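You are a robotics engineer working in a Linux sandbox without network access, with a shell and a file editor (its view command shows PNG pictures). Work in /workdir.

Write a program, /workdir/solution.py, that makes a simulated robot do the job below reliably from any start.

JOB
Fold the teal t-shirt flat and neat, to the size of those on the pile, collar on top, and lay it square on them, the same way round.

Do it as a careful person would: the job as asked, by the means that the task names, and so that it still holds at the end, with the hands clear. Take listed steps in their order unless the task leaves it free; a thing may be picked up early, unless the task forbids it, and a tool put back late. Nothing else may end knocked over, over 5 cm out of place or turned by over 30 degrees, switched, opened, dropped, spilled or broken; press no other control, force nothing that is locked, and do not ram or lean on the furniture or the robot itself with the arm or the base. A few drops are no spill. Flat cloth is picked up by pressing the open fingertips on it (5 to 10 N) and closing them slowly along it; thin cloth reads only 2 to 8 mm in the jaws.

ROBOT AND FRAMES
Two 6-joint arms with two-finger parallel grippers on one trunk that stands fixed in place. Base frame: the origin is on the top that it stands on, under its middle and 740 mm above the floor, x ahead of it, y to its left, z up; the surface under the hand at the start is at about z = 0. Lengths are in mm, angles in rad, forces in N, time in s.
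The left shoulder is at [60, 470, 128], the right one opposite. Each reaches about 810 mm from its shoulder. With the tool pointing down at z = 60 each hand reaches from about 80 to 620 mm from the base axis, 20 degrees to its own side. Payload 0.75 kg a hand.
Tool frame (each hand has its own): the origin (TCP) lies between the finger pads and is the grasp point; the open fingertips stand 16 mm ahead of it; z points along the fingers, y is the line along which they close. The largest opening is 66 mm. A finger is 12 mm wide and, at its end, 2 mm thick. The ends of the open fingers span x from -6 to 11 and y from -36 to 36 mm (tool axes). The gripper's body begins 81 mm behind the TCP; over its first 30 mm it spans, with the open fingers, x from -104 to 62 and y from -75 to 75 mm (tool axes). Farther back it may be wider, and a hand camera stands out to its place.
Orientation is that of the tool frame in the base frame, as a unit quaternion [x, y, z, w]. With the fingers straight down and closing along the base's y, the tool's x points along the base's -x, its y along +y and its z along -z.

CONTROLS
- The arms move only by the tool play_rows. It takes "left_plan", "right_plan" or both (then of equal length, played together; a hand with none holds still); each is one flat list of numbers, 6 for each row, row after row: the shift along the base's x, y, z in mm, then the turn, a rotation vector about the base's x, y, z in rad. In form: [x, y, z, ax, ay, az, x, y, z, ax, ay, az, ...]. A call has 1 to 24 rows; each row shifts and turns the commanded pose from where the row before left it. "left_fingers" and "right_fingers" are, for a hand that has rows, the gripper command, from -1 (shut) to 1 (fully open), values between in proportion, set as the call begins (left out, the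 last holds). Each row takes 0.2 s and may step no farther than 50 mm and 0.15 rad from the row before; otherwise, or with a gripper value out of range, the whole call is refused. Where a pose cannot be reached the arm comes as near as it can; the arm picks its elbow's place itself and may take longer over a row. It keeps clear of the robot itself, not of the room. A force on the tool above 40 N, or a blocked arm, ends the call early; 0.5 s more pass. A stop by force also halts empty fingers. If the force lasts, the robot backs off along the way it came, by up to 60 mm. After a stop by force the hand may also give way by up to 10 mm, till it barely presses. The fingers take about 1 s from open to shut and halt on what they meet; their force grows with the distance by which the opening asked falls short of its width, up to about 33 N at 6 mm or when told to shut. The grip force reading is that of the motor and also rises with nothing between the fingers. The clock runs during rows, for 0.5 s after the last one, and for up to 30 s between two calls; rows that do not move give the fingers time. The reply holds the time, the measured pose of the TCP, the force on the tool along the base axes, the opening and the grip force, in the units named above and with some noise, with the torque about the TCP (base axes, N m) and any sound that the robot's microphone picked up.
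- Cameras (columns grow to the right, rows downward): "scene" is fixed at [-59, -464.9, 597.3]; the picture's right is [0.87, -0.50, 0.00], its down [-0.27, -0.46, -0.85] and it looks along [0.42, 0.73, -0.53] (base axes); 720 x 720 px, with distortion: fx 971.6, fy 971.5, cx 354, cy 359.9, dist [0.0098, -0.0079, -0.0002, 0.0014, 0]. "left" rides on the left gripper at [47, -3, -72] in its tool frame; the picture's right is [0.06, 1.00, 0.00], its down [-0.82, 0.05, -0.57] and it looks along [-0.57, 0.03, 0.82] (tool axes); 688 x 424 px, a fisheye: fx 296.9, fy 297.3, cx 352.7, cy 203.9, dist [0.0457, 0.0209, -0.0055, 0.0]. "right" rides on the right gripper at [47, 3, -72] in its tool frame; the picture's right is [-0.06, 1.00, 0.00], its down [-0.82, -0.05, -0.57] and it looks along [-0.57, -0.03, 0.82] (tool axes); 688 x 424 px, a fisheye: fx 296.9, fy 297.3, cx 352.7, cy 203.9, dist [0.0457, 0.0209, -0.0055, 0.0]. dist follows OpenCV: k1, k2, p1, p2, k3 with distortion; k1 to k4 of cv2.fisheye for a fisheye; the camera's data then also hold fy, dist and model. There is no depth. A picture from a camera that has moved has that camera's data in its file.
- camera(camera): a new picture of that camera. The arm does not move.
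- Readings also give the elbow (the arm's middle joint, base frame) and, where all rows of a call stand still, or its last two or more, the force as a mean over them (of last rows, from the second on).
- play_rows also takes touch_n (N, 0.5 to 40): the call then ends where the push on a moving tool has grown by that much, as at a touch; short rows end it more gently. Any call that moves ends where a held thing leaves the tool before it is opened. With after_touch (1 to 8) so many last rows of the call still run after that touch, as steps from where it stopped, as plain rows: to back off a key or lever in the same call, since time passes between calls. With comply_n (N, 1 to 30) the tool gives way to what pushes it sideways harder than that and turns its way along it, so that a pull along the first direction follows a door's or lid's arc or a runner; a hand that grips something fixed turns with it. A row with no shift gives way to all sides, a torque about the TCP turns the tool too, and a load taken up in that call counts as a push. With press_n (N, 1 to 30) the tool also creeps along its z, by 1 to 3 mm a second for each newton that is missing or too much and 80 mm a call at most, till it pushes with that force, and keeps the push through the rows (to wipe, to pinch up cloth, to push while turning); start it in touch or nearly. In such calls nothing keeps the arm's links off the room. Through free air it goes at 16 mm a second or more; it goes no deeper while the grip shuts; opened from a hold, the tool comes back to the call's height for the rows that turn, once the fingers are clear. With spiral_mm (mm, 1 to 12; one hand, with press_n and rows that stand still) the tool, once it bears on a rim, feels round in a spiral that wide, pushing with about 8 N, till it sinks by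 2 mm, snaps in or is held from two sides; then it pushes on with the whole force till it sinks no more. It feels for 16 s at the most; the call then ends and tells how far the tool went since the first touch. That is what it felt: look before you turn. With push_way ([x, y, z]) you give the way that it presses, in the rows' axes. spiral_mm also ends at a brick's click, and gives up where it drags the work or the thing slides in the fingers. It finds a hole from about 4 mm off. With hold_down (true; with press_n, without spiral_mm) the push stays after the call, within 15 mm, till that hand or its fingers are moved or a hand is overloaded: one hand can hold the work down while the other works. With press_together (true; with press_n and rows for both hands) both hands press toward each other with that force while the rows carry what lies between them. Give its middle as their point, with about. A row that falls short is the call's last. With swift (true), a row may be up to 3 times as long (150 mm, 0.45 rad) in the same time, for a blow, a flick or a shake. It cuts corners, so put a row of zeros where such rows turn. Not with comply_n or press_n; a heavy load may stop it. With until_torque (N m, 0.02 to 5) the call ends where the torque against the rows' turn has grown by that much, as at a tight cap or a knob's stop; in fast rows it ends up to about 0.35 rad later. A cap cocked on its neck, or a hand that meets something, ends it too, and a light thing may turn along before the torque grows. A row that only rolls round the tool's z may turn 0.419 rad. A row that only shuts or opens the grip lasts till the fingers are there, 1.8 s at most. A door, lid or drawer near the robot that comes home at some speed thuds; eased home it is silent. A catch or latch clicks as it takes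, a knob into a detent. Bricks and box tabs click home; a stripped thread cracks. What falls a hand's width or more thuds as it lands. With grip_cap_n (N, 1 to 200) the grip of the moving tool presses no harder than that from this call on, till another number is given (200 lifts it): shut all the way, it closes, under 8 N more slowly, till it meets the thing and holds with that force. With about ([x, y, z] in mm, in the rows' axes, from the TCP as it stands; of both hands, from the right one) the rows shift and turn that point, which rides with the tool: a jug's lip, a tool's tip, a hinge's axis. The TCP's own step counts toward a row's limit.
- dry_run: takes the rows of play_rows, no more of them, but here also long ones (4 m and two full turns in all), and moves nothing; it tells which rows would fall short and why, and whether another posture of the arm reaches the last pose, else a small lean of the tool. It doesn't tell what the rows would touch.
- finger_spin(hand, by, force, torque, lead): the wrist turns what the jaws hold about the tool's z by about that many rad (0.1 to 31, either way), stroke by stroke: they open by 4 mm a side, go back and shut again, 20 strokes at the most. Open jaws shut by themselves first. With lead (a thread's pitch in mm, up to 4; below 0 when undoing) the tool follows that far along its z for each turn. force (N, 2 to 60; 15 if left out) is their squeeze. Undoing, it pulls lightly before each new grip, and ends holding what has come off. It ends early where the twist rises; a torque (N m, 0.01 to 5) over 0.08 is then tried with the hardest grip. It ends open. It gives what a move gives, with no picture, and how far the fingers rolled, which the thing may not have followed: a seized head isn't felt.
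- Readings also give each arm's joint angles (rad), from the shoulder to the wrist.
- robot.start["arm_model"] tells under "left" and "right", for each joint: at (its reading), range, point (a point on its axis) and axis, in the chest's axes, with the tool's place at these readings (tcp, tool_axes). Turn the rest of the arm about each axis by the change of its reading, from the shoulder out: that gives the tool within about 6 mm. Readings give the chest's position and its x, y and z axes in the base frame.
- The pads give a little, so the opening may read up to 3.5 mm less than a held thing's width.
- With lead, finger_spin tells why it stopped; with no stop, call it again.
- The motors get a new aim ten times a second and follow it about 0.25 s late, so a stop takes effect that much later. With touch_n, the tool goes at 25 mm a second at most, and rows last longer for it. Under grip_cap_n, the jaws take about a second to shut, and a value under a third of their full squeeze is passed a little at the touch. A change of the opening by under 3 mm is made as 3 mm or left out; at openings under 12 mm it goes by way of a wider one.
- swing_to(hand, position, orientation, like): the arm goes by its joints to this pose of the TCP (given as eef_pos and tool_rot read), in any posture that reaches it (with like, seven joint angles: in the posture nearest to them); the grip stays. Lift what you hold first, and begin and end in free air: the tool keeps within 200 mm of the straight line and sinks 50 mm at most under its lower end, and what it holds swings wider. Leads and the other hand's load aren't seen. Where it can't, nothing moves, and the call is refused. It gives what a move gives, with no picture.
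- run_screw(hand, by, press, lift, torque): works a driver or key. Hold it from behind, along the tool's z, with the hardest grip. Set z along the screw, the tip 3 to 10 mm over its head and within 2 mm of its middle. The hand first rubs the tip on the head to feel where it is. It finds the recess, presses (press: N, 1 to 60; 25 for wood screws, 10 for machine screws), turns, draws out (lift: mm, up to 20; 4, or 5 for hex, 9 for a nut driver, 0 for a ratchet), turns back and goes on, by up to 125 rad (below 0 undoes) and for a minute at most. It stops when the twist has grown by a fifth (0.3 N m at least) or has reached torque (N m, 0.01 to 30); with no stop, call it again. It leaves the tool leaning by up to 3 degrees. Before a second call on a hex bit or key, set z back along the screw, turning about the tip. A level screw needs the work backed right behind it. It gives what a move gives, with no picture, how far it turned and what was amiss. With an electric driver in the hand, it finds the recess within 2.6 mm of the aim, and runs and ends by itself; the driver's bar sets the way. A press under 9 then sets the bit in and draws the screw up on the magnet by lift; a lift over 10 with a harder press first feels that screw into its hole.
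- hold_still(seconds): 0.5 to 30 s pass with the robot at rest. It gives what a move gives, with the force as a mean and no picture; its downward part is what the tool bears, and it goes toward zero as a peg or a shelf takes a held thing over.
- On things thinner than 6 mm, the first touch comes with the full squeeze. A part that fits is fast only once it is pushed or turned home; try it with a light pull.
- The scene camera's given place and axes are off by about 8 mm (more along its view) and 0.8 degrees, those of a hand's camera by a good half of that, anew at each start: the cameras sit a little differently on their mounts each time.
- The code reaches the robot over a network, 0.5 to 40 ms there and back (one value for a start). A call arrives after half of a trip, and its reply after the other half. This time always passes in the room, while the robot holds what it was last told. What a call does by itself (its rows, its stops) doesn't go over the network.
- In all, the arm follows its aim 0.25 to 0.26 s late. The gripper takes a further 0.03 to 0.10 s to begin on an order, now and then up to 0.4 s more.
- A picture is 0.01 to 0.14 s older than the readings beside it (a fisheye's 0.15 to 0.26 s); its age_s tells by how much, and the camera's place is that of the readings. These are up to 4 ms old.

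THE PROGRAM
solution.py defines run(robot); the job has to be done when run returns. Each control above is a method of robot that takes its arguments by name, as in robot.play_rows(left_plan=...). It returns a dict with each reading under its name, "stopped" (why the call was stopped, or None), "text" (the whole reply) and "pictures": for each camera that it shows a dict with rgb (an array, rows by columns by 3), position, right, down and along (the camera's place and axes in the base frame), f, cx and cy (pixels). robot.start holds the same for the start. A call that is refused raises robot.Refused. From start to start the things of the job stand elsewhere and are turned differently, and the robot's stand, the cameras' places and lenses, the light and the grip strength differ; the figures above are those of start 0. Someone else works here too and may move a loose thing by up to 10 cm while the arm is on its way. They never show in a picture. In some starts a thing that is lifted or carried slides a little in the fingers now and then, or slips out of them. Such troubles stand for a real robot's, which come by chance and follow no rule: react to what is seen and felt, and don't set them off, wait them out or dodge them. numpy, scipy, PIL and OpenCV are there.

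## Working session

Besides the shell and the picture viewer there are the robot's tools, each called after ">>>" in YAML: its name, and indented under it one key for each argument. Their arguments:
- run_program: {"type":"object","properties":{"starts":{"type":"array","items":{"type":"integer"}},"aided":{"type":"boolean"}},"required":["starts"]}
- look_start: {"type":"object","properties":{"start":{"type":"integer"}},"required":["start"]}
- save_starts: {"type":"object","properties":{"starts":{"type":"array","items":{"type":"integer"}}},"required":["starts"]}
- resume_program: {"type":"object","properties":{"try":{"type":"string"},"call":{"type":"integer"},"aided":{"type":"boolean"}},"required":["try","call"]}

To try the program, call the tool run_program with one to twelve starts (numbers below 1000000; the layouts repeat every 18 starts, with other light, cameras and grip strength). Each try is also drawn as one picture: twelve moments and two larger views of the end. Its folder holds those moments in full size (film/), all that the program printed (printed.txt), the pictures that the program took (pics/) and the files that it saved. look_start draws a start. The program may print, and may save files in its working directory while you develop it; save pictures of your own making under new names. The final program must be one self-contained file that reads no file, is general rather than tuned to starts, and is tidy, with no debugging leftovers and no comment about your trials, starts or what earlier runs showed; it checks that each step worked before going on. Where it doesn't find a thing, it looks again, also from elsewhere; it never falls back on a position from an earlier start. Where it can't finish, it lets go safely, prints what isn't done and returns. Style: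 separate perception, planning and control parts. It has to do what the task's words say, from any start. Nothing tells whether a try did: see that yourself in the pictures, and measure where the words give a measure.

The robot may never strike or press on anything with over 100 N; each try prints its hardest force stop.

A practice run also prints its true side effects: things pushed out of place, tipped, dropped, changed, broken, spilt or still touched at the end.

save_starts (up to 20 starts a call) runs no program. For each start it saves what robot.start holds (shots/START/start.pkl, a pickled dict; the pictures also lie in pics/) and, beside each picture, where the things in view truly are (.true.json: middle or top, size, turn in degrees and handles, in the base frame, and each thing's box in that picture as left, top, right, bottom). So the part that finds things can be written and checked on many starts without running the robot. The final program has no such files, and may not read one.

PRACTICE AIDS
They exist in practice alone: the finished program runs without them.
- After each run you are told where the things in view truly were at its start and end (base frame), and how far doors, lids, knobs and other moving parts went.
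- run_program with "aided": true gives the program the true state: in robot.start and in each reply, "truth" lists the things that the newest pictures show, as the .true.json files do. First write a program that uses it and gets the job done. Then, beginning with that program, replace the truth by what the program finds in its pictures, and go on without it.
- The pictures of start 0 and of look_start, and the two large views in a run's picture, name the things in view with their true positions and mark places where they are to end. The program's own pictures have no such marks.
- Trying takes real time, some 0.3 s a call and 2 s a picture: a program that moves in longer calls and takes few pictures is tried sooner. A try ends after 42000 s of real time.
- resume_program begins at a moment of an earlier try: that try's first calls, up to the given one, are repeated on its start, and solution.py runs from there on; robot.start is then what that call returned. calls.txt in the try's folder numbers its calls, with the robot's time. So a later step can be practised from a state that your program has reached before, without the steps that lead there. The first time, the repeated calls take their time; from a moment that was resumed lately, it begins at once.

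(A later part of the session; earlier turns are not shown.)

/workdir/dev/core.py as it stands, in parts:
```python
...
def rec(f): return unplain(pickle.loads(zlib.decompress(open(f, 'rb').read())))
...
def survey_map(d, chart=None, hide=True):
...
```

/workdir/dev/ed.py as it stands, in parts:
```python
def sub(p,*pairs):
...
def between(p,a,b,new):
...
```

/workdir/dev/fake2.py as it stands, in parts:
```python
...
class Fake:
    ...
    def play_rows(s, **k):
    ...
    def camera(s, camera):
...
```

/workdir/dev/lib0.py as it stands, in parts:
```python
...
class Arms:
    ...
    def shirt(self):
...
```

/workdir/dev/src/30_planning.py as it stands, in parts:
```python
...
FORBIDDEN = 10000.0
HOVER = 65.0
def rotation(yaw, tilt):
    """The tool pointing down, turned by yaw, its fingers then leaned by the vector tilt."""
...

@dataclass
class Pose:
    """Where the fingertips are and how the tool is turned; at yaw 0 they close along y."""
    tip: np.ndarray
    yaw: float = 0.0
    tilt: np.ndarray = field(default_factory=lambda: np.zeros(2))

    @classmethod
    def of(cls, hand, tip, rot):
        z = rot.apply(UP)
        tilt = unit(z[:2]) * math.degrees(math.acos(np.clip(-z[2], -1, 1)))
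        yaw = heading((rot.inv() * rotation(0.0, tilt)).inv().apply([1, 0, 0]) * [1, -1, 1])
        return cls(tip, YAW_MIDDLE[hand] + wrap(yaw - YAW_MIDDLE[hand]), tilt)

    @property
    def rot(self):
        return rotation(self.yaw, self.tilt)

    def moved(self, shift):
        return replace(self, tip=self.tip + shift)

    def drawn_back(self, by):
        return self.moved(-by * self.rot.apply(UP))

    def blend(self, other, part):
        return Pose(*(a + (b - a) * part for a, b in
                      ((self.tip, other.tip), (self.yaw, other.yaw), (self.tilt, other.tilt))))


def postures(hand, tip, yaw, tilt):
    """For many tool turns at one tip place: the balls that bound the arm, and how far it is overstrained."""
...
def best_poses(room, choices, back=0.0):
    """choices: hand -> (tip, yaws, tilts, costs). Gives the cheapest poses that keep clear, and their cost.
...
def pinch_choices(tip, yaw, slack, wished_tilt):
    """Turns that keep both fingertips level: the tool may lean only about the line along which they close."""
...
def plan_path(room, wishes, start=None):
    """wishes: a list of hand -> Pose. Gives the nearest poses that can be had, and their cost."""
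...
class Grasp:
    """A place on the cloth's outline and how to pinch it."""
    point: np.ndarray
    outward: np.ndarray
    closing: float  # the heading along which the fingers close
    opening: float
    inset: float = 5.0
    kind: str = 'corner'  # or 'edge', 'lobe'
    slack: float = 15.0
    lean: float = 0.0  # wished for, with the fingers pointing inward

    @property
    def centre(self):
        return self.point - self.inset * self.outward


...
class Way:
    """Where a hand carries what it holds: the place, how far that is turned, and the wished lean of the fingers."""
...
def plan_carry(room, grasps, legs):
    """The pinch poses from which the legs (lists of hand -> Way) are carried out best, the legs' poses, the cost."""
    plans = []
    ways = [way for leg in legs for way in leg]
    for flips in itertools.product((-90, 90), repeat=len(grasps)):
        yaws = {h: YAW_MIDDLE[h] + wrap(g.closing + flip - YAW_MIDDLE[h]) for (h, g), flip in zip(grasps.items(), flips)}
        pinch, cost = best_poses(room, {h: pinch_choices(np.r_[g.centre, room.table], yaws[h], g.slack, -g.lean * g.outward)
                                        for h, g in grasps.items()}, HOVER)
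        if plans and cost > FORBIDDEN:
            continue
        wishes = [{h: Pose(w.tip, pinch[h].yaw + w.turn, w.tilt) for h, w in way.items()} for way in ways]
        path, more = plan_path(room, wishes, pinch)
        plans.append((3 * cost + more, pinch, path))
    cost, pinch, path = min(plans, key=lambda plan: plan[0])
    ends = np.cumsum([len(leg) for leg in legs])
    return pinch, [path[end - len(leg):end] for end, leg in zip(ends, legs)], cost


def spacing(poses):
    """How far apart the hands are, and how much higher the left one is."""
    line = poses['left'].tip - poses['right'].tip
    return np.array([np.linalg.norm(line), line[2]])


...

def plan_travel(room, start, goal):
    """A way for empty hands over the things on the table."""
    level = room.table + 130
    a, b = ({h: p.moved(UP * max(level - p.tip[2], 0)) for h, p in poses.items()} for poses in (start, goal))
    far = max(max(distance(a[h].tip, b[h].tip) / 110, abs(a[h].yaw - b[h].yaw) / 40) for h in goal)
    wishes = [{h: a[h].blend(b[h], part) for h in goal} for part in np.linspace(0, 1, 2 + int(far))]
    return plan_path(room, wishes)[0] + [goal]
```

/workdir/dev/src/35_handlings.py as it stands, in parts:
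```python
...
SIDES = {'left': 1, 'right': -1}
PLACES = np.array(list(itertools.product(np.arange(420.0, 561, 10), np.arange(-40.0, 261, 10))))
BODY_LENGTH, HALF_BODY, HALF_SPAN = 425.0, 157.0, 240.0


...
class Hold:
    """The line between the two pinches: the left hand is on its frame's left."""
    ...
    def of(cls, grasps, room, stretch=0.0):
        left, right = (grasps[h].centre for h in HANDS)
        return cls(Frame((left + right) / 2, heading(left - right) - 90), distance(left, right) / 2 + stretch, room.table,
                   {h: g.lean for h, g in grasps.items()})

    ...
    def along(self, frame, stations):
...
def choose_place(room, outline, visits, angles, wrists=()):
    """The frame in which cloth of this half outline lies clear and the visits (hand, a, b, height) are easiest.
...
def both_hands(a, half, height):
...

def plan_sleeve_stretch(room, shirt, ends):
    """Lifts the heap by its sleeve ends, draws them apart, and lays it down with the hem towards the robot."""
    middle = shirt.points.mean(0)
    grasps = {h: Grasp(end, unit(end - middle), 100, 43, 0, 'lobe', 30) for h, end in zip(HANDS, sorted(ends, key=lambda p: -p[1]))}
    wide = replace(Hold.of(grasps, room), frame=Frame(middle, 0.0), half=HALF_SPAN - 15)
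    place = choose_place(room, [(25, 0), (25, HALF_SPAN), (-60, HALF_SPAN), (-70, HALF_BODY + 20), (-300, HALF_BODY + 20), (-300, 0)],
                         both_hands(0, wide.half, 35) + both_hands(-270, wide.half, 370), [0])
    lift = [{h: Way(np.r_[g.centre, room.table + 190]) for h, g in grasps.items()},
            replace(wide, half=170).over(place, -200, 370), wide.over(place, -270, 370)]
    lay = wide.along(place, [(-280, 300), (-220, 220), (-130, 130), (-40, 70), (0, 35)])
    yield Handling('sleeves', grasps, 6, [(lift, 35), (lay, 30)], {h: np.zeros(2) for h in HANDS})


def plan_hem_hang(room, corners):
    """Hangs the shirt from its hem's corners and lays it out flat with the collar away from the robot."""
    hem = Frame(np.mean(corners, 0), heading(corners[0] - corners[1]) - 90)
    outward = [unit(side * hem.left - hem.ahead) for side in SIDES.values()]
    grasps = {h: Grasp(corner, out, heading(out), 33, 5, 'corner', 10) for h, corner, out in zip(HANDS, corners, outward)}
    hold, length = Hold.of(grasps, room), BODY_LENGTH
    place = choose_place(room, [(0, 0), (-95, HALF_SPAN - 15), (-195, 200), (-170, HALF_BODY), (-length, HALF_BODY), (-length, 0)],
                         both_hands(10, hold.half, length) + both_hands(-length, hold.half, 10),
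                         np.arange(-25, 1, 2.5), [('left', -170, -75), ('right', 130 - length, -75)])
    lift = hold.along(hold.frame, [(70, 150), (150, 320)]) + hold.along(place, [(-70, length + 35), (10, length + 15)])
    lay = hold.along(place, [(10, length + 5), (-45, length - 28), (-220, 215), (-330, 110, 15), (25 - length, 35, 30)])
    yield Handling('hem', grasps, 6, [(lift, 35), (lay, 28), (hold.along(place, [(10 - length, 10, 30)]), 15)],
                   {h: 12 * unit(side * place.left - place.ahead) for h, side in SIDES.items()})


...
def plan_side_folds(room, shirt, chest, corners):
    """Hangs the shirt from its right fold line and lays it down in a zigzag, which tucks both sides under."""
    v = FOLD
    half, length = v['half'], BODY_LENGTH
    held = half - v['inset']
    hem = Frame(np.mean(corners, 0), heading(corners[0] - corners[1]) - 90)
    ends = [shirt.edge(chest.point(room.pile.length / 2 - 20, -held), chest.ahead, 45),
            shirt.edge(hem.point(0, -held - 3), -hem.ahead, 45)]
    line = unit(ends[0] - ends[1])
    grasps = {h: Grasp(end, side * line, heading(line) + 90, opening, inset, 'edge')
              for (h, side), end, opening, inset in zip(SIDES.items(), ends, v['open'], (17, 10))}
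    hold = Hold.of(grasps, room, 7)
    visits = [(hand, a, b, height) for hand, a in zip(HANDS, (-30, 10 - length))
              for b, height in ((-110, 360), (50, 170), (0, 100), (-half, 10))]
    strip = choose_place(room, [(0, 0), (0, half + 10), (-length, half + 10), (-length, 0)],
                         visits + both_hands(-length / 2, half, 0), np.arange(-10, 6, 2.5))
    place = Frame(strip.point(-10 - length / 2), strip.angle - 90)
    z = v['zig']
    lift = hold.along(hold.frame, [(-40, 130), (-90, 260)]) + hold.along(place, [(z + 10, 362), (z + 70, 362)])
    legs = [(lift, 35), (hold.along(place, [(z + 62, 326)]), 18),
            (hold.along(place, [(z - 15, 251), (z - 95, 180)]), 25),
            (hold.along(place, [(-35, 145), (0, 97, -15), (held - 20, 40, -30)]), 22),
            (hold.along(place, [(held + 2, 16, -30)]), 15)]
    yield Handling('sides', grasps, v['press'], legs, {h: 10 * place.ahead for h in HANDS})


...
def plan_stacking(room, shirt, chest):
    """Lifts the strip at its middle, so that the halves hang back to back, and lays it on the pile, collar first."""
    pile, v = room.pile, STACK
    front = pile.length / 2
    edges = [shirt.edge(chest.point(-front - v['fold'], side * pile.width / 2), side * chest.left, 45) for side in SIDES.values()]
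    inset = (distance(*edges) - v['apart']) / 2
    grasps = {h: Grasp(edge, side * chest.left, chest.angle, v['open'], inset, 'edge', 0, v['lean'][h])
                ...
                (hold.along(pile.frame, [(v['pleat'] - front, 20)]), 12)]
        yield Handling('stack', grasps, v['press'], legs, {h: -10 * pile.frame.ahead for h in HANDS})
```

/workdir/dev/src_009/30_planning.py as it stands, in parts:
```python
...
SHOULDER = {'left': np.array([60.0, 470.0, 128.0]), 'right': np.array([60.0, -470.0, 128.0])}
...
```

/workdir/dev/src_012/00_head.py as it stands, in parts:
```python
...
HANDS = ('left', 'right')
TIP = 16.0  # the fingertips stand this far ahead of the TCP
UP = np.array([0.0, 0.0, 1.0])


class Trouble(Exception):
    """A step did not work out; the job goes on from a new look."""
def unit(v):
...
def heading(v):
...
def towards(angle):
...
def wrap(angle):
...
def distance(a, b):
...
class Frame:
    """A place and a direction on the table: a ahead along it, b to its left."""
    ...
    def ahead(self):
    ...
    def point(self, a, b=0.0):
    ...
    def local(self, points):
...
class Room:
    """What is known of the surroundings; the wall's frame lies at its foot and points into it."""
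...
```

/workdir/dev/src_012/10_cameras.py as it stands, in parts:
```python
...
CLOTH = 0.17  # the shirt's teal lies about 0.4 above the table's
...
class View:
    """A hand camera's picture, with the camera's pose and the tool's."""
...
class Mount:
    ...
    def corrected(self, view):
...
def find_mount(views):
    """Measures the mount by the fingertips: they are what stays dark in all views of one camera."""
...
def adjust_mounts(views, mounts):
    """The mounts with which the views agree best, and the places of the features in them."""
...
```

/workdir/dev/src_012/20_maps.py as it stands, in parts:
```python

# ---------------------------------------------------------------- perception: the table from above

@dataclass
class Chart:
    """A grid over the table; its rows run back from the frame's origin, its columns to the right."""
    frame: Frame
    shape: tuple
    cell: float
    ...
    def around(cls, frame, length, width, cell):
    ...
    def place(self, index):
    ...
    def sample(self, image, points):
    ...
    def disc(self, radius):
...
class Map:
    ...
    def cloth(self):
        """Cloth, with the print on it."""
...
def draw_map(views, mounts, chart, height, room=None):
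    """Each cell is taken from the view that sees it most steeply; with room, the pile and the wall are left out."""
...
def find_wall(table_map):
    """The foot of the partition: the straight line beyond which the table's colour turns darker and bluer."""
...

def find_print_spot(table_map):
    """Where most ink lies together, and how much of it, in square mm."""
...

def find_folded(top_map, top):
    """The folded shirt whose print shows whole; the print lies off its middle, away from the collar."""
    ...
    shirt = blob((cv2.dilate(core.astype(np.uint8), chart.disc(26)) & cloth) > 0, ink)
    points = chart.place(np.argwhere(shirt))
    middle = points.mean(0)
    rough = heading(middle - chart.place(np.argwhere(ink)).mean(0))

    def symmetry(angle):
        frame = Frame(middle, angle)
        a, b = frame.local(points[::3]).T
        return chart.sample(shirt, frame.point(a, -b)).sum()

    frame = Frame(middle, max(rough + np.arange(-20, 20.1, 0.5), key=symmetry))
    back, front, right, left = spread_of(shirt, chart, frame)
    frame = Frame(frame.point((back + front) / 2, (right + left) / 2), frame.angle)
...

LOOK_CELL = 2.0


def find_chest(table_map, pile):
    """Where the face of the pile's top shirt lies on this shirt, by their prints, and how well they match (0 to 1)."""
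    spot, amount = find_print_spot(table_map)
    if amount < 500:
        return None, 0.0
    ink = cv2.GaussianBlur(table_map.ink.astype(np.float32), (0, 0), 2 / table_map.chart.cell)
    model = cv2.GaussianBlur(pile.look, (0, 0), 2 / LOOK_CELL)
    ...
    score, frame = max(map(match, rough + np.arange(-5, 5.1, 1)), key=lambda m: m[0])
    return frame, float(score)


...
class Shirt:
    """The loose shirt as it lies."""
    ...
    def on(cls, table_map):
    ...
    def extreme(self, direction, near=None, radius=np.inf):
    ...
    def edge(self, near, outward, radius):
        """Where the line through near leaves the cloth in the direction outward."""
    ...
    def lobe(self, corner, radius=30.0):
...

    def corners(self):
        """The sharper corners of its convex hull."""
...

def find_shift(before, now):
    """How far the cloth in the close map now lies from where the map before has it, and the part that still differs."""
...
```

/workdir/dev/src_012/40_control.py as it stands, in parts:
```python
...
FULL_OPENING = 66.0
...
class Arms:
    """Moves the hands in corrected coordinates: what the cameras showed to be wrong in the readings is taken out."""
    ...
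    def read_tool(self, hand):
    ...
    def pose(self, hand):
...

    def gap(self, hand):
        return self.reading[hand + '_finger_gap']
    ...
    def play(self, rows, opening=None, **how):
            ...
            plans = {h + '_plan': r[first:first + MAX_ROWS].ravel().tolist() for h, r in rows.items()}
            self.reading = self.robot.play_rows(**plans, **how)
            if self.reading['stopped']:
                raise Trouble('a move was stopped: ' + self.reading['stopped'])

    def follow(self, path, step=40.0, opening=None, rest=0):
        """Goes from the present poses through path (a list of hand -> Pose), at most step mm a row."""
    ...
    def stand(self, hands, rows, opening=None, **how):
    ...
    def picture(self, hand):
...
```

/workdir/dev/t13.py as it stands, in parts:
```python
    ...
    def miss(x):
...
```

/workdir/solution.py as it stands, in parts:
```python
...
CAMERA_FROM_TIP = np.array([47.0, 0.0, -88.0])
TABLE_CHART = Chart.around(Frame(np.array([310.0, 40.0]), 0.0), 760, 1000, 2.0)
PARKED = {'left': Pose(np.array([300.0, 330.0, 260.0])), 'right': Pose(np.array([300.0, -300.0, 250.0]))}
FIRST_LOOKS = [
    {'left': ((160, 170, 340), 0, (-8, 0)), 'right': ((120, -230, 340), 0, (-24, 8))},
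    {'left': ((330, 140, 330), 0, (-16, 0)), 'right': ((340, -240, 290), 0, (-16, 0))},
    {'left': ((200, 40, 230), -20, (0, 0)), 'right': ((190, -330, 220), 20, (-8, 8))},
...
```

View /workdir/tmp/m.jpg

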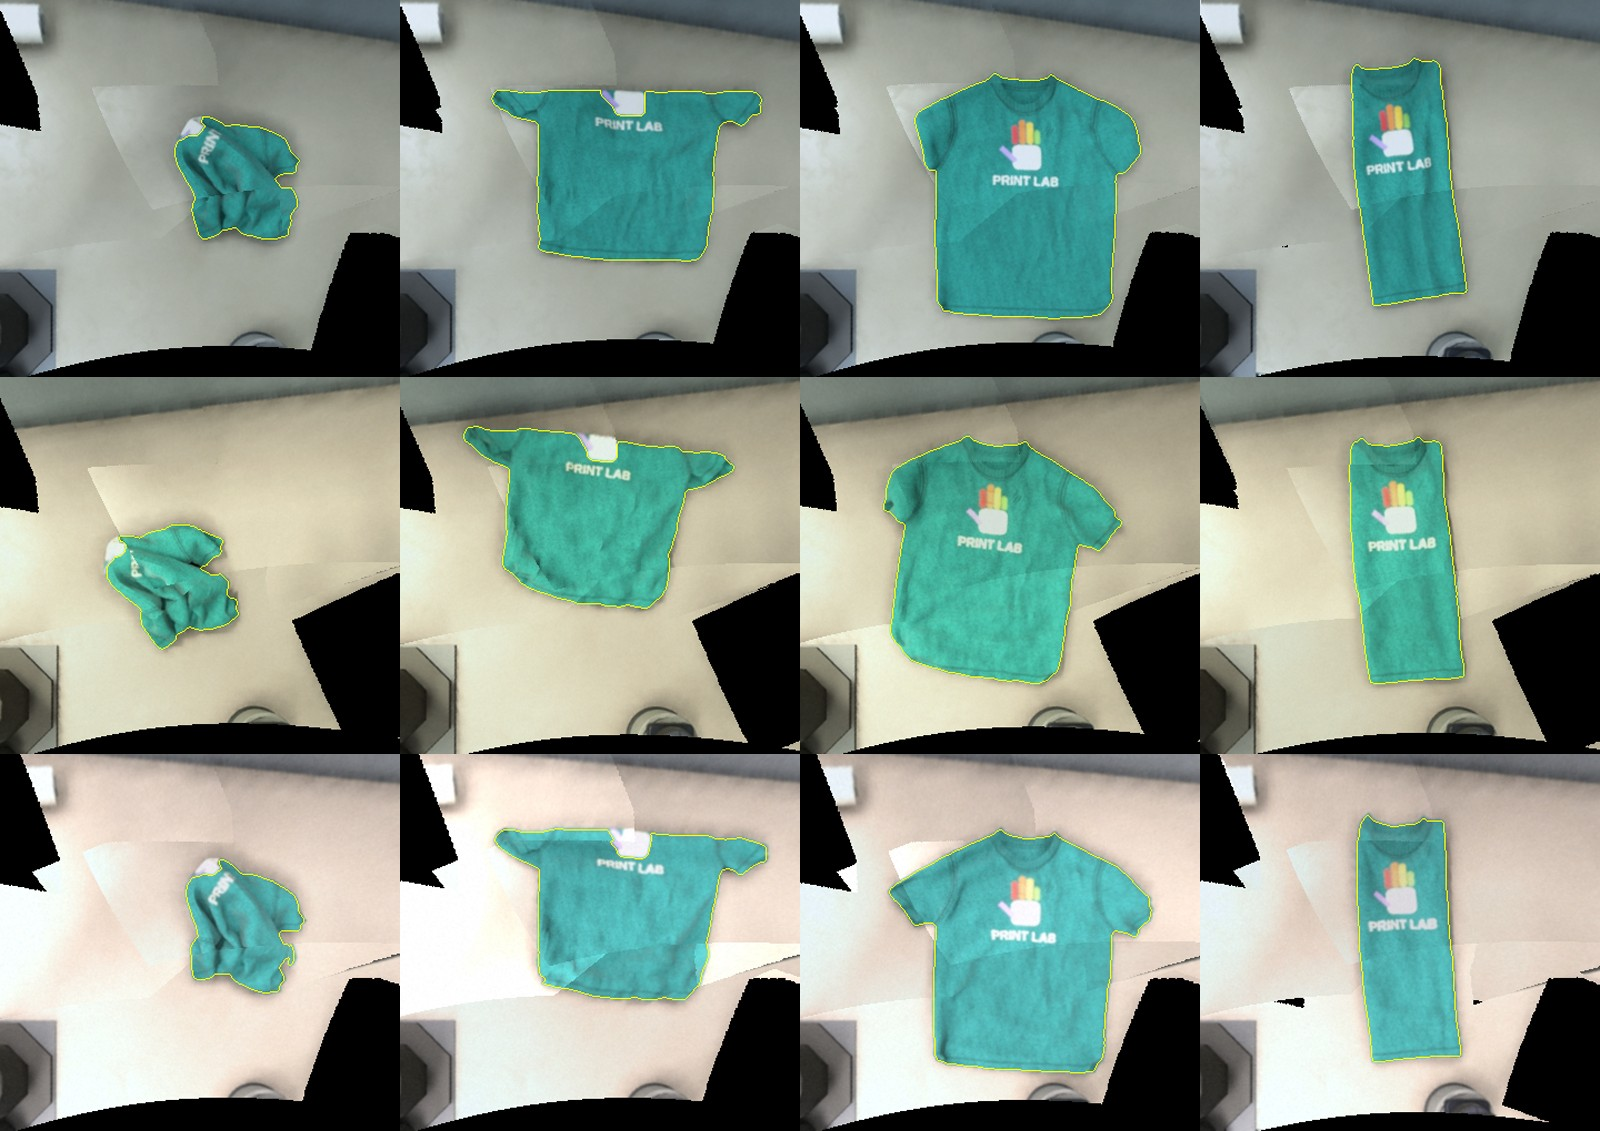

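```bash
cd /workdir/dev
python3 - <<'E'
from ed import *
# ---- perception
sub('src/20_maps.py',
("""# ---------------------------------------------------------------- perception: the table from above

""","""# ---------------------------------------------------------------- perception: the table from above

LOOK_CELL = 2.0  # of the picture that is kept of the pile's print
WHOLE_PRINT = 0.7  # the least match of a print that lies open


"""),
("""LOOK_CELL = 2.0


def find_chest""","def find_chest"),
('''    points = chart.place(np.argwhere(shirt))
    middle = points.mean(0)
    rough = heading(middle - chart.place(np.argwhere(ink)).mean(0))

    def symmetry(angle):
        frame = Frame(middle, angle)
        a, b = frame.local(points[::3]).T
        return chart.sample(shirt, frame.point(a, -b)).sum()

    frame = Frame(middle, max(rough + np.arange(-20, 20.1, 0.5), key=symmetry))
''','''    rough = heading(chart.place(np.argwhere(shirt)).mean(0) - chart.place(np.argwhere(ink)).mean(0))
    frame, _ = mirror_axis(shirt, chart, rough + np.arange(-20, 20.1, 0.5))
'''),
('''def find_print_spot(''','''def mirror_axis(mask, chart, angles):
    """The frame about whose axis mask is most nearly symmetric, and the part of it that is."""
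    points = chart.place(np.argwhere(mask))[::3]

    def mirrored(angle):
        frame = Frame(points.mean(0), angle)
        a, b = frame.local(points).T
        return frame, chart.sample(mask, frame.point(a, -b)).mean()

    return max(map(mirrored, angles), key=lambda m: m[1])


def find_print_spot('''),
('''by their prints, and how well they match (0 to 1)."""''','''by their prints; None if its print is not open."""'''),
("        return None, 0.0\n","        return None\n"),
("    return frame, float(score)\n","    return frame if score > WHOLE_PRINT else None\n"))
between('src/20_maps.py','    def corners(self):','def find_shift','''    def sides(self, frame, ahead):
        """How far it reaches to the left and to the right of frame's axis, so far ahead."""
        a, b = frame.local(self.points).T
        across = b[abs(a - ahead) < 8]
        return np.array([across.max(initial=0), -across.min(initial=0)])

    def rear_corners(self, frame):
        return [self.extreme(unit(side * frame.left - frame.ahead)) for side in (1, -1)]


def find_sleeve_ends(shirt):
    """In a heap the sleeves trail to either side of the chest, which the print marks; else its farthest ends serve."""
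    chart, points = shirt.map.chart, shirt.points
    ink = cv2.morphologyEx(shirt.mask.astype(np.uint8), cv2.MORPH_CLOSE, chart.disc(5)) & (shirt.map.teal < CLOTH) > 0
    if ink.sum() * chart.cell ** 2 > 60 and shirt.area < 0.35 * SHIRT_AREA:
        trail = heading(points.mean(0) - np.median(chart.place(np.argwhere(ink)), 0))
        angles = trail - 65, trail + 65
    else:
        longest = max(range(0, 180, 5), key=lambda angle: np.ptp(points @ towards(angle)))
        angles = longest, longest + 180
    return [shirt.lobe(shirt.extreme(towards(angle))) for angle in angles]


def find_hem_corners(shirt, chest):
    """The left and the right corner of the hem, if the body lies open; its wider end has the sleeves."""
    frame = chest
    if not chest:
        frame, symmetry = mirror_axis(shirt.mask, shirt.map.chart, np.arange(0, 180, 2.0))
        if symmetry < 0.85 or shirt.area < 0.5 * SHIRT_AREA:
            return None
        if sum(frame.local(shirt.extreme(side * frame.left))[0] for side in (1, -1)) < 0:
            frame = Frame(frame.origin, frame.angle - 180)
    corners = shirt.rear_corners(frame)
    return corners if 1.3 * HALF_BODY < distance(*corners) < 2.25 * HALF_BODY else None


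def lies_full_length(shirt, chest):
    a, b = chest.local(shirt.points).T
    lanes = [a[abs(b - lane) < 6] for lane in (-65, 0, 65)]
    return all(len(lane) and np.ptp(lane) > BODY_LENGTH - 30 for lane in lanes)


def strip_error(shirt, chest, pile):
    """How far the sides lie, at the most, from where those of the pile's shirts do."""
    stations = pile.length / 2 - np.arange(50, BODY_LENGTH - 20, 16)
    return max(abs(shirt.sides(chest, ahead) - pile.width / 2).max() for ahead in stations)


def stacking_error(top_map, chest, pile):
    """How far the shirt on the pile is off its corners, or any cloth beyond its edges."""
    half = np.array([pile.length, pile.width]) / 2
    corners = (half * [[1, 1], [1, -1], [-1, 1], [-1, -1]]).T
    off = abs(pile.frame.local(chest.point(*corners)) - corners.T).max()
    return max(off, (abs(pile.frame.local(Shirt.on(top_map).points)) - half).max())


''')
sub('src/00_head.py',("UP = np.array([0.0, 0.0, 1.0])\n","UP = np.array([0.0, 0.0, 1.0])\nBODY_LENGTH, HALF_BODY, HALF_SPAN, SHIRT_AREA = 425.0, 157.0, 240.0, 148000.0  # of the shirt lying open\n"))
sub('src/35_handlings.py',("BODY_LENGTH, HALF_BODY, HALF_SPAN = 425.0, 157.0, 240.0\n",""))
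E
cat > t32.py <<'E'
exec(open('/workdir/dev/core.py').read())
run=sys.argv[1]
for st in sys.argv[2]:
  print('\n'+st,end=' ')
  for f in sorted(glob.glob(f'/workdir/runs/{run}_start*/*{st}_'+('pile' if st=='Z' else 'survey')+'.pkl')):
    d=rec(f); s=f.split('start')[1].split('/')[0]; p=d['room'].pile
    if st=='Z':
        m=draw_map(d['data'][0],d['mounts'],Chart.around(p.frame,460,460,1.0),p.top+20); ch=find_chest(m,p)
        print(s,ch and (p.frame.local(ch.origin).round(),round(ch.angle-p.frame.angle),round(stacking_error(m,ch,p))),end=' | '); continue
    m=survey_map(d); sh=Shirt.on(m); ch=find_chest(m,p)
    if ch is None:
        fr,sy=mirror_axis(sh.mask,m.chart,np.arange(0,180,2.)); c=find_hem_corners(sh,ch)
        print(s,f'{fr.angle:.0f} {sy:.2f}',c and (round(distance(*c)),round(heading(c[0]-c[1])-90)),end=' | ')
    else: print(s,lies_full_length(sh,ch),round(strip_error(sh,ch,p)),end=' | ')
E
python3 t32.py 012 ABJKZ; python3 t32.py 011 BJKZ
```

```text
A 13887 42 0.92 None | 169303 158 0.93 None | 318394 22 0.91 None | 324364 32 0.92 None | 413711 10 0.91 None | 443147 8 0.91 None | 451281 24 0.92 None | 560906 172 0.92 None | 570296 4 0.92 None | 625280 44 0.91 None | 776676 16 0.91 None | 787209 30 0.91 None | 
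B 13887 0 0.96 (288, -3) | 169303 2 0.96 (281, -1) | 318394 172 0.96 (273, -14) | 324364 178 0.98 (284, -2) | 413711 178 0.96 (292, -5) | 443147 176 0.96 (267, -7) | 451281 178 0.96 (269, -1) | 560906 4 0.97 (283, 4) | 570296 178 0.97 (273, -3) | 625280 176 0.97 (281, -3) | 776676 178 0.97 (289, -2) | 787209 176 0.96 (261, -5) | 
J 13887 True 115 | 169303 True 119 | 318394 True 143 | 324364 True 138 | 413711 True 118 | 443147 True 130 | 451281 True 137 | 560906 True 141 | 570296 True 136 | 625280 True 116 | 776676 True 109 | 787209 True 157 | 
K 13887 True 20 | 169303 True 19 | 318394 True 6 | 324364 True 11 | 413711 True 13 | 443147 True 18 | 451281 True 14 | 560906 True 7 | 570296 True 9 | 625280 True 12 | 776676 True 11 | 787209 True 16 | 
Z 13887 (array([5., 1.]), -1, 15) | 169303 (array([ 5., -3.]), 1, 11) | 169303 (array([ 5., -3.]), 1, 11) | 318394 (array([2., 4.]), 0, 9) | 324364 (array([ 3., -4.]), -1, 8) | 413711 (array([9., 1.]), 2, 28) | 443147 (array([ 9., -2.]), 2, 13) | 443147 (array([ 8., -3.]), 2, 13) | 451281 (array([ 5., -9.]), -2, 30) | 560906 (array([-4., 21.]), 10, 41) | 560906 (array([-4., 21.]), 10, 41) | 570296 (array([17., -9.]), -6, 27) | 625280 (array([ 5., -9.]), -2, 18) | 625280 (array([ 7., -9.]), -2, 18) | 776676 (array([ 4., -8.]), -3, 23) | 787209 (array([ 4., -4.]), -5, 20) | 
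B 0 178 0.97 (268, -3) | 1 2 0.97 (296, 3) | 11 178 0.98 (276, -3) | 13 2 0.97 (292, 2) | 16 176 0.96 (276, -6) | 2 178 0.97 (274, -2) | 3 178 0.98 (288, -3) | 4 178 0.97 (286, -5) | 5 6 0.93 (274, 6) | 6 0 0.96 (290, -2) | 7 4 0.96 (285, 3) | 9 0 0.97 (286, 0) | 
J 0 True 117 | 1 True 125 | 11 True 136 | 13 True 141 | 16 True 123 | 2 True 125 | 3 True 119 | 4 True 131 | 5 True 116 | 6 True 119 | 7 True 114 | 9 True 121 | 
K 0 True 12 | 1 True 28 | 11 True 20 | 13 True 25 | 16 True 21 | 2 True 14 | 3 True 19 | 4 False 36 | 5 True 22 | 6 True 21 | 7 True 16 | 9 True 15 | 
Z 0 (array([5., 1.]), 1, 13) | 1 (array([  6., -15.]), 2, 18) | 11 (array([  4., -11.]), 0, 22) | 13 (array([  5., -24.]), -2, 30) | 16 (array([-0., -4.]), -2, 21) | 2 (array([ 6., 13.]), 3, 18) | 3 (array([5., 3.]), -1, 22) | 4 (array([  3., -22.]), 0, 23) | 5 (array([ 6., 18.]), 6, 29) | 6 (array([ 5., 11.]), -1, 17) | 7 (array([ 4., -2.]), 1, 14) | 9 (array([ 9., -1.]), 0, 12) | 
```

```bash
cd /workdir/dev; python3 - <<'E'
from ed import *
sub('src/30_planning.py',
("""    kind: str = 'corner'  # or 'edge', 'lobe'
    slack: float = 15.0
    lean: float = 0.0  # wished for, with the fingers pointing inward
""","""    kind: str = 'corner'  # or 'edge', 'spot'
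    slack: float = 15.0  # by which the closing heading may be missed
    lean: float = 0.0  # wished for, with the fingers pointing inward
    height: float = 0.0  # over the table
"""),
("""        pinch, cost = best_poses(room, {h: pinch_choices(np.r_[g.centre, room.table], yaws[h], g.slack, -g.lean * g.outward)
                                        for h, g in grasps.items()}, HOVER)
        if plans and cost > FORBIDDEN:
            continue
""","""        choices = {h: pinch_choices(np.r_[g.centre, room.table + g.height], yaws[h], g.slack, -g.lean * g.outward)
                   for h, g in grasps.items()}
        pinch, cost = best_poses(room, choices, HOVER)
        if cost > FORBIDDEN:
            continue
"""),
("""    cost, pinch, path = min(plans, key=lambda plan: plan[0])
""","""    if not plans:
        return None, None, np.inf
    cost, pinch, path = min(plans, key=lambda plan: plan[0])
"""))
between('src/30_planning.py','def spacing(','def plan_travel','''def spaced_like(poses, planned, got):
    """The poses with the hands as much farther apart, and as much out of level, as got is against planned."""
    if len(poses) == 1:
        return poses
    line, planned, got = (p['left'].tip - p['right'].tip for p in (poses, planned, got))
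    half = (unit(line) * (np.linalg.norm(got) - np.linalg.norm(planned)) + UP * (got - planned)) / 2
    return {'left': poses['left'].moved(half), 'right': poses['right'].moved(-half)}


''')
between('src/35_handlings.py','@dataclass\nclass Handling','@dataclass\nclass Hold','''@dataclass
class Handling:
    """Pinches, the legs (ways, mm a row) along which they are carried, and where the fingers slip off to."""
    name: str
    grasps: dict
    layers: int  # of cloth that a pinch should take
    legs: list
    away: dict = field(default_factory=dict)


@dataclass
class Plan:
    """A handling with the poses for its pinches and its legs."""
    handling: Handling
    pinch: dict
    paths: list
    cost: float


def choose_plan(room, handlings):
    """For the first handling that the arms can do, else the one they come nearest to; None if no pinch is in reach."""
    plans = []
    for handling in handlings:
        plans.append(Plan(handling, *plan_carry(room, handling.grasps, [ways for ways, _ in handling.legs])))
        if plans[-1].cost < FORBIDDEN:
            break
    return min((plan for plan in plans if plan.pinch), key=lambda plan: plan.cost, default=None)


''')
sub('src/35_handlings.py',
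("0, 'lobe', 30)","0, 'spot', 30)"),
("yield Handling('sleeves', grasps, 6, [(lift, 35), (lay, 30)], {h: np.zeros(2) for h in HANDS})","yield Handling('stretch', grasps, 1, [(lift, 35), (lay, 30)])"),
("Handling('hem', grasps, 6,","Handling('flatten', grasps, 1,"),
("Handling('sides', grasps, v['press'],","Handling('fold', grasps, 2,"),
("Handling('stack', grasps, v['press'],","Handling('stack', grasps, 4,"),
("""    hem = Frame(np.mean(corners, 0), heading(corners[0] - corners[1]) - 90)
    ends =""","""    hem = Frame(chest.point(room.pile.length / 2 - length), chest.angle)
    if corners and distance(*corners) > 1.65 * HALF_BODY:
        hem = Frame.across(*corners)
    ends ="""),
("hem = Frame(np.mean(corners, 0), heading(corners[0] - corners[1]) - 90)","hem = Frame.across(*corners)"),
("cls(Frame((left + right) / 2, heading(left - right) - 90), distance(left, right) / 2 + stretch, room.table,\n                   {","cls(Frame.across(left, right), distance(left, right) / 2 + stretch, room.table, {"))
sub('src/00_head.py',("""    @property
    def ahead(self):""","""    @classmethod
    def across(cls, left, right):
        return cls((left + right) / 2, wrap(heading(left - right) - 90))

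    @property
    def ahead(self):"""))
open('src/35_handlings.py','a').write('''

def plan_unstacking(room, chest):
    """Takes the shirt off the pile by its shoulders and lays it out on the table again."""
    pile, length = room.pile, BODY_LENGTH - 25
    top = pile.top + FOLDED_HEIGHT - room.table
    grasps = {h: Grasp(chest.point(pile.length / 2 - 32, side * 66), side * chest.left, chest.angle, 30, 0, 'spot', 30, lean, top)
              for (h, side), lean in zip(SIDES.items(), (35, 0))}
    hold = Hold.of(grasps, room)
    place = choose_place(room, [(30, 0), (30, 110), (-length, HALF_BODY), (-length, 0)],
                         both_hands(0, hold.half, 10) + both_hands(-length, hold.half, length),
                         np.arange(-25, 1, 2.5), [('left', -140, -75), ('right', 130 - length, -75)])
    lift = hold.along(hold.frame, [(-35, top + 110), (-70, top + 220)])
    lift += hold.along(Frame((hold.frame.point(-70) + place.point(-220)) / 2, place.angle), [(0, top + length)])
    lift += hold.along(place, [(30 - length, top + length), (-length, length + 15)])
    lay = hold.along(place, [(45 - length, length - 35), (-200, 190), (-20, 35), (0, 12)])
    yield Handling('unstack', grasps, 1, [(lift, 30), (lay, 28)])


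def plan_drag(room, shirt):
    """Draws a shirt that lies out of reach towards the middle, with one hand."""
    way = TABLE_MIDDLE - shirt.points.mean(0)
    spot = shirt.lobe(shirt.extreme(unit(way)))
    for hand in sorted(HANDS, key=lambda h: distance(spot, SHOULDER[h][:2])):
        ways = [{hand: Way(np.r_[spot + part * way, room.table + 30])} for part in (0.6, 1.2)]
        yield Handling('drag', {hand: Grasp(spot, unit(way), 90, 40, 0, 'spot', 45)}, 1, [(ways, 25)])


def plan_next(room, shirt, tolerance):
    """The handling that brings the shirt on from how it lies; a strip is stacked if it is true within tolerance."""
    chest = find_chest(shirt.map, room.pile)
    corners = find_hem_corners(shirt, chest)
    steps = []
    if chest and lies_full_length(shirt, chest):
        if strip_error(shirt, chest, room.pile) < tolerance:
            steps.append(plan_stacking(room, shirt, chest))
        steps.append(plan_side_folds(room, shirt, chest, corners))
    if corners:
        steps.append(plan_hem_hang(room, corners))
    for handlings in steps + [plan_sleeve_stretch(room, shirt), plan_drag(room, shirt)]:
        plan = choose_plan(room, handlings)
        if plan:
            return plan
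    raise Trouble('the shirt is out of reach')
''')
sub('src/35_handlings.py',
("def plan_sleeve_stretch(room, shirt, ends):","def plan_sleeve_stretch(room, shirt):"),
("""    grasps = {h: Grasp(end, unit(end - middle), 100, 43, 0, 'spot', 30) for h, end in zip(HANDS, sorted(ends, key=lambda p: -p[1]))}
""","""    ends = sorted(find_sleeve_ends(shirt), key=lambda end: -end[1])
    grasps = {h: Grasp(end, unit(end - middle), 100, 43, 0, 'spot', 30) for h, end in zip(HANDS, ends)}
"""),
("PLACES =","TABLE_MIDDLE = np.array([320.0, 90.0])\nPLACES ="))
sub('src/00_head.py',("# of the shirt lying open\n","# of the shirt lying open\nFOLDED_HEIGHT = 22.0\n"))
E
cat > src/45_skills.py <<'E'

# ---------------------------------------------------------------- skills

CAMERA_FROM_TIP = np.array([47.0, 0.0, -88.0])
TABLE_CHART = Chart.around(Frame(np.array([310.0, 40.0]), 0.0), 760, 1000, 2.0)
PARKED = {'left': ((300, 330, 260), 0, (0, 0)), 'right': ((300, -300, 250), 0, (0, 0))}  # fingertips, yaw, tilt
FIRST_LOOKS = [
    {'left': ((160, 170, 340), 0, (-8, 0)), 'right': ((120, -230, 340), 0, (-24, 8))},
    {'left': ((330, 140, 330), 0, (-16, 0)), 'right': ((340, -240, 290), 0, (-16, 0))},
    {'left': ((200, 40, 230), -20, (0, 0)), 'right': ((190, -330, 220), 20, (-8, 8))},
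    {'left': ((210, 290, 280), -35, (0, 0)), 'right': ((220, -70, 270), 0, (-16, 0))}]
SURVEY_LOOKS = [dict(PARKED, left=look) for look in (
    ((140, 160, 360), 0, (-8, -8)), ((290, 270, 360), 0, (-8, -8)), ((380, 90, 340), 0, (-8, -16)))]
ELSEWHERE = np.array([[0, 0, 0], [35, -25, 15], [-15, 35, 25]], float)  # shifts of the looks, one after each trouble
PRESS = {1: 6, 2: 7, 4: 9}  # N with which the fingertips take up so many layers
LEAST_GAP = {1: 0.9, 2: 2.6, 4: 5.2}  # the opening that tells of so many layers in the jaws


class Worker:
    """Looks and handles cloth."""

    def __init__(self, robot):
        self.arms = Arms(robot)
        self.room = Room()
        self.mounts = {}
        self.troubles = 0

    def note(self, what, *data):
        pass

    def raw_view(self, hand):
        return View.of(hand, self.arms.picture(hand), *self.arms.read_tool(hand))

    def view(self, hand):
        return self.mounts[hand].corrected(self.raw_view(hand))

    def travel(self, goal):
        self.arms.follow(plan_travel(self.room, self.arms.poses(goal), goal), 45, FULL_OPENING, rest=2)

    def take_post(self, look):
        shift = ELSEWHERE[self.troubles % len(ELSEWHERE)]
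        wish = {h: Pose(tip + shift, yaw, np.array(tilt, float)) for h, (tip, yaw, tilt) in look.items()}
        self.travel(plan_path(self.room, [wish])[0][0])

    def learn_room(self):
        """Looks from several places, learns the errors of cameras and arms, and finds the pile and the wall."""
        views = []
        for look in FIRST_LOOKS:
            self.take_post(look)
            views += [self.raw_view(h) for h in HANDS]
        self.note('first', views)
        self.mounts, places = adjust_mounts(views, {h: find_mount([v for v in views if v.hand == h]) for h in HANDS})
        self.arms.offsets = {h: mount.offsets for h, mount in self.mounts.items()}
        views = [self.mounts[v.hand].corrected(v) for v in views]
        self.room.wall = find_wall(draw_map(views, self.mounts, TABLE_CHART, self.room.table)) or self.room.wall
        self.room.pile = self.measure_pile(find_pile(views, self.mounts, places))

    def look_at_pile(self, pile, height):
        frame, views = pile.frame, []
        tilt = -20 * frame.ahead
        for ahead in (-45, 15, 75):
            tip = np.r_[frame.point(ahead), height + 220] - rotation(frame.angle, tilt).apply(CAMERA_FROM_TIP)
            self.take_post(dict(PARKED, right=(tip, frame.angle, tilt)))
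            views.append(self.view('right'))
        self.note('pile', views)
        return draw_map(views, self.mounts, Chart.around(frame, 460, 460, 1.0), height)

    def measure_pile(self, pile):
        return find_folded(self.look_at_pile(pile, pile.top), pile.top)

    def survey(self):
        """The loose shirt, seen from above by the left camera."""
        views = []
        for look in SURVEY_LOOKS:
            self.take_post(look)
            views.append(self.view('left'))
        self.note('survey', views)
        return Shirt.on(draw_map(views, self.mounts, TABLE_CHART, self.room.table + 5, self.room))

    def aim(self, hand, grasp, shirt):
        """The grasp as a close look shows it."""
        view = self.view(hand)
        close = draw_map([view], self.mounts, Chart.around(Frame(grasp.point, 0.0), 180, 180, 1.0), self.room.table + 4, self.room)
        shift, differs = find_shift(shirt.map, close)
        point, near = grasp.point + shift, Shirt(close, close.cloth)
        self.note('aim', view, close, grasp, shift, differs)
        if differs > 0.15:
            raise Trouble('the shirt is not where it was seen')
        if grasp.kind == 'corner':
            point = near.extreme(grasp.outward, point, 22)
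        elif grasp.kind == 'edge':
            point = near.edge(point, grasp.outward, 22)
        return replace(grasp, point=point)

    def pinch(self, grasps, poses, layers):
        """Presses the open fingertips on the cloth and shuts them; again and harder where they took too little."""
        arms, hands = self.arms, list(grasps)
        poses = {h: replace(poses[h], tip=np.r_[g.centre, self.room.table + g.height]) for h, g in grasps.items()}
        openings = {h: g.opening for h, g in grasps.items()}
        for press in np.linspace(PRESS[layers], 10, 3):
            arms.follow([{h: poses[h].moved(28 * UP) for h in hands}], 25, openings, rest=1)
            arms.follow([{h: poses[h].moved(10 * UP) for h in hands}], 15)
            arms.stand(hands, 5, press_n=press, push_way=[0, 0, -1])
            self.note('pressed', poses)
            arms.stand(hands, 6, 0, press_n=press, push_way=[0, 0, -1])
            self.note('shut', poses)
            hands = [h for h in hands if arms.gap(h) < LEAST_GAP[layers]]
            if not hands or press == 10:
                break
            arms.stand(hands, 1, openings)
        return arms.poses(grasps)

    def check_hold(self, hands):
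        for hand in hands:
            if self.arms.gap(hand) < LEAST_GAP[1]:
                raise Trouble(f'the {hand} hand holds no cloth')

    def carry(self, legs):
        """Follows the legs (path, mm a row); if that goes wrong, brings the cloth back the way it came."""
        hands = list(legs[0][0][0])
        way = []
        try:
            for path, step in legs:
                done, way = len(way), way + path
                self.arms.follow(path, step)
                self.note('at', path[-1])
                self.check_hold(hands)
            if self.arms.miss(way[-1]) > 7:
                self.arms.follow(way[-1:], step)
                self.note('at', path[-1])
        except Trouble:
            reached = min(range(done, len(way)), key=lambda i: self.arms.miss(way[i]))
            self.arms.follow(way[max(reached - 1, 0)::-1], 28)
            raise

    def let_go(self, hands, away):
        """Opens a little and draws the fingers off the cloth in the direction away (hand -> vector)."""
        self.arms.stand(hands, 1, 24)
        off = {h: p.moved(np.r_[away.get(h, (0, 0)), 12]) for h, p in self.arms.poses(hands).items()}
        clear = plan_path(self.room, [{h: p.drawn_back(30).moved(30 * UP) for h, p in off.items()}])[0]
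        self.arms.follow([off] + clear, 20)

    def handle(self, plan, shirt=None):
        """Carries out the plan; with the shirt as it was seen, the pinches are aimed anew from close by."""
        handling, grasps = plan.handling, plan.handling.grasps
        self.note('plan', handling, plan.cost)
        if len(grasps) == 1:
            self.take_post(PARKED)
        self.travel({h: p.drawn_back(HOVER) for h, p in plan.pinch.items()})
        if shirt:
            grasps = {h: self.aim(h, g, shirt) for h, g in grasps.items()}
        try:
            pinched = self.pinch(grasps, plan.pinch, handling.layers)
            if shirt:
                self.room.table = min(p.tip[2] for p in pinched.values()) - 1
            legs = [([spaced_like(poses, plan.pinch, pinched) for poses in path], step)
                    for path, (_, step) in zip(plan.paths, handling.legs)]
            self.carry([([{h: p.moved(25 * UP) for h, p in pinched.items()}], 13)] + legs)
        finally:
            self.let_go(list(grasps), handling.away)
E
cat > src/48_job.py <<'E'

# ---------------------------------------------------------------- the job

MOST_STEPS, MOST_TROUBLES, MOST_STACKINGS = 20, 7, 3
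STRIP_TOLERANCE, STACK_TOLERANCE = 21.0, 25.0


class Job:
    """Looks how the shirt lies and does what that calls for, till it lies neatly on the pile."""

    def __init__(self, worker):
        self.worker, self.room = worker, worker.room
        self.done = []  # the names of the handlings that were carried out
        self.missing = 'the pile was not found'

    def work_on_shirt(self):
        self.missing = 'the shirt is not folded and on the pile'
        if self.done[-1:] == ['fold']:
            self.room.pile = self.worker.measure_pile(self.room.pile)
        shirt = self.worker.survey()
        refolds = max(self.done.count('fold') - self.done.count('stack') - 1, 0)
        self.carry_out(plan_next(self.room, shirt, STRIP_TOLERANCE + 4 * refolds), shirt)

    def check_stack(self):
        """True if the shirt stays on the pile; if it is not neat and there are tries left, it is taken off again."""
        pile = self.room.pile
        self.missing = 'the shirt is on the pile, but was not seen to be neat'
        top_map = self.worker.look_at_pile(pile, pile.top + FOLDED_HEIGHT)
        chest = find_chest(top_map, pile)
        if chest and stacking_error(top_map, chest, pile) < STACK_TOLERANCE:
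            self.missing = None
            return True
        plan = choose_plan(self.room, plan_unstacking(self.room, chest or pile.frame))
        if not plan or self.done.count('stack') == MOST_STACKINGS:
            return True
        self.carry_out(plan)
        return False

    def carry_out(self, plan, shirt=None):
        self.worker.handle(plan, shirt)
        self.done.append(plan.handling.name)

    def run(self):
        for _ in range(MOST_STEPS):
            try:
                if not self.room.pile:
                    self.worker.learn_room()
                elif self.done[-1:] != ['stack']:
                    self.work_on_shirt()
                elif self.check_stack():
                    break
            except Trouble as trouble:
                print('Trouble:', trouble)
                self.worker.troubles += 1
                if self.worker.troubles == MOST_TROUBLES:
                    break
        try:
            self.worker.take_post(PARKED)
        except Trouble as trouble:
            print('The hands are not parked:', trouble)
        print(f'Not done: {self.missing}.' if self.missing else 'Done.')


def run(robot):
    Job(Worker(robot)).run()
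E
python3 - <<'E'
from ed import *
sub('src/45_skills.py',("TABLE_CHART = Chart.around(Frame(np.array([310.0, 40.0]), 0.0), 760, 1000, 2.0)\n",""))
sub('src/20_maps.py',("@dataclass\nclass Map:","TABLE_CHART = Chart.around(Frame(np.array([310.0, 40.0]), 0.0), 760, 1000, 2.0)\n\n\n@dataclass\nclass Map:"),
("def find_chest(",'''def find_pile(views, mounts, features):
    """The pile, roughly; its height is that of the features on its print."""
    spot = find_print_spot(draw_map(views, mounts, TABLE_CHART, 50))[0]
    heights = features[np.linalg.norm(features[:, :2] - spot, axis=1) < 70, 2]
    if len(heights) < 5:
        raise Trouble('the height of the pile does not show')
    top = float(np.median(heights))
    return find_folded(draw_map(views, mounts, Chart.around(Frame(spot, 0), 400, 400, 1.5), top), top)


def find_chest('''))
sub('src/40_control.py',
("""            self.reading = self.robot.play_rows(**plans, **how)
""","""            try:
                self.reading = self.robot.play_rows(**plans, **how)
            except self.robot.Refused as refusal:
                raise Trouble(f'a move was refused: {refusal}') from refusal
"""),
("""    def gap(self, hand):""","""    def miss(self, poses):
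        return max(distance(self.pose(h).tip, p.tip) for h, p in poses.items())

    def gap(self, hand):"""))
E
```

```text
(no output)
```

```bash
cd /workdir/dev; cat t27.py; time python3 t27.py 012
```

```text
exec(open('/workdir/dev/core.py').read())
def sweep(views,chart,heights):
    cost=[]
    G=[cv2.cvtColor(v.rgb,cv2.COLOR_RGB2GRAY).astype(np.float32) for v in views]
    G=[cv2.GaussianBlur(g,(0,0),.8)-cv2.GaussianBlur(g,(0,0),4) for g in G]; G=[g/np.sqrt(cv2.GaussianBlur(g*g,(0,0),5)+1) for g in G]
    for z in heights:
        P=chart.points(z); S=[v.sample(g,P) for v,g in zip(views,G)]; W=[v.sample(v.clear*255,P)>250 for v in views]
        num=sum(S[i]*S[j]*(W[i]&W[j]) for i,j in itertools.combinations(range(len(S)),2)); den=sum((W[i]&W[j])*1. for i,j in itertools.combinations(range(len(S)),2))
        cost.append(cv2.GaussianBlur(num.astype(np.float32),(0,0),7/chart.cell)/(cv2.GaussianBlur(den,(0,0),7/chart.cell)+.05))
    return heights[np.argmax(cost,0)].astype(np.float32)
def surface(d,p,z):
    ch=Chart.around(p.frame,290,290,1.0); H=sweep(d['data'][0],ch,np.arange(z-35,z+35,1.5)); H=ndimage.median_filter(H,11)
    P=np.dstack([ch.points(),H]); ch2=replace(ch); ch2.points=lambda h:P
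    return H,draw_map(d['data'][0],d['mounts'],ch2,0)
if __name__=='__main__':
  run=sys.argv[1]; ims=[]
  S=sys.argv[2:] or sorted([f.split('start')[1] for f in glob.glob(f'/workdir/runs/{run}_start*')],key=int)
  for s,pat,dz in [(s,'002__pile',0) for s in S[:3]]+[(s,'*Z_pile',25) for s in S]:
    fs=sorted(glob.glob(f'/workdir/runs/{run}_start{s}/{pat}.pkl'))
    if not fs: continue
    d=rec(fs[-1]); p=d['room'].pile; H,m=surface(d,p,p.top+dz); c=145; core=H[c-90:c+90,c-72:c+72]-p.top
    im=cv2.applyColorMap(np.clip((H-p.top-dz+25)*5,0,255).astype(np.uint8),cv2.COLORMAP_JET); im[~m.cloth]=255; cv2.putText(im,s+(' pile' if not dz else ''),(3,14),0,.5,(0,0,0)); ims.append(im)
    k=glob.glob(f'/workdir/runs/{run}_start{s}/*K_survey.pkl'); k=rec(k[0]); t=own(k)
    print(s,dz,np.percentile(core,[5,25,50,75,95]).round(),'std',core.std().round(1),('strip',t['centre'][2]-min(c[2] for c in t['own_corners']),t['top_z']-min(c[2] for c in t['own_corners'])) if t else '')
  montage(ims,'/workdir/tmp/m.jpg',5,290)
13887 0 [-18.  -4.  -0.   1.   4.] std 9.7 ('strip', 6.0, 22.0)
169303 0 [-8. -2. -0.  1.  4.] std 5.9 ('strip', 6.0, 27.0)
318394 0 [-6. -2. -0.  1.  4.] std 5.8 ('strip', 8.0, 26.0)
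13887 25 [ 8. 20. 27. 30. 38.] std 10.5 ('strip', 6.0, 22.0)
169303 25 [14. 23. 29. 34. 40.] std 7.7 ('strip', 6.0, 27.0)
318394 25 [18. 24. 29. 36. 48.] std 8.8 ('strip', 8.0, 26.0)
324364 25 [23. 26. 35. 42. 48.] std 8.8 ('strip', 8.0, 27.0)
413711 25 [19. 23. 28. 34. 40.] std 7.3 ('strip', 7.0, 25.0)
443147 25 [22. 28. 32. 40. 52.] std 10.3 ('strip', 8.0, 26.0)
451281 25 [18. 29. 35. 41. 45.] std 8.9 ('strip', 7.0, 25.0)
560906 25 [17. 21. 26. 38. 47.] std 9.6 ('strip', 7.0, 28.0)
570296 25 [-7. 21. 30. 38. 50.] std 14.4 ('strip', 7.0, 25.0)
625280 25 [22. 26. 32. 37. 38.] std 6.3 ('strip', 7.0, 23.0)
776676 25 [16. 23. 29. 39. 45.] std 9.8 ('strip', 7.0, 28.0)
787209 25 [22. 26. 35. 40. 47.] std 8.4 ('strip', 10.0, 32.0)
real	0m16.023s
user	0m15.903s
sys	0m0.315s
```

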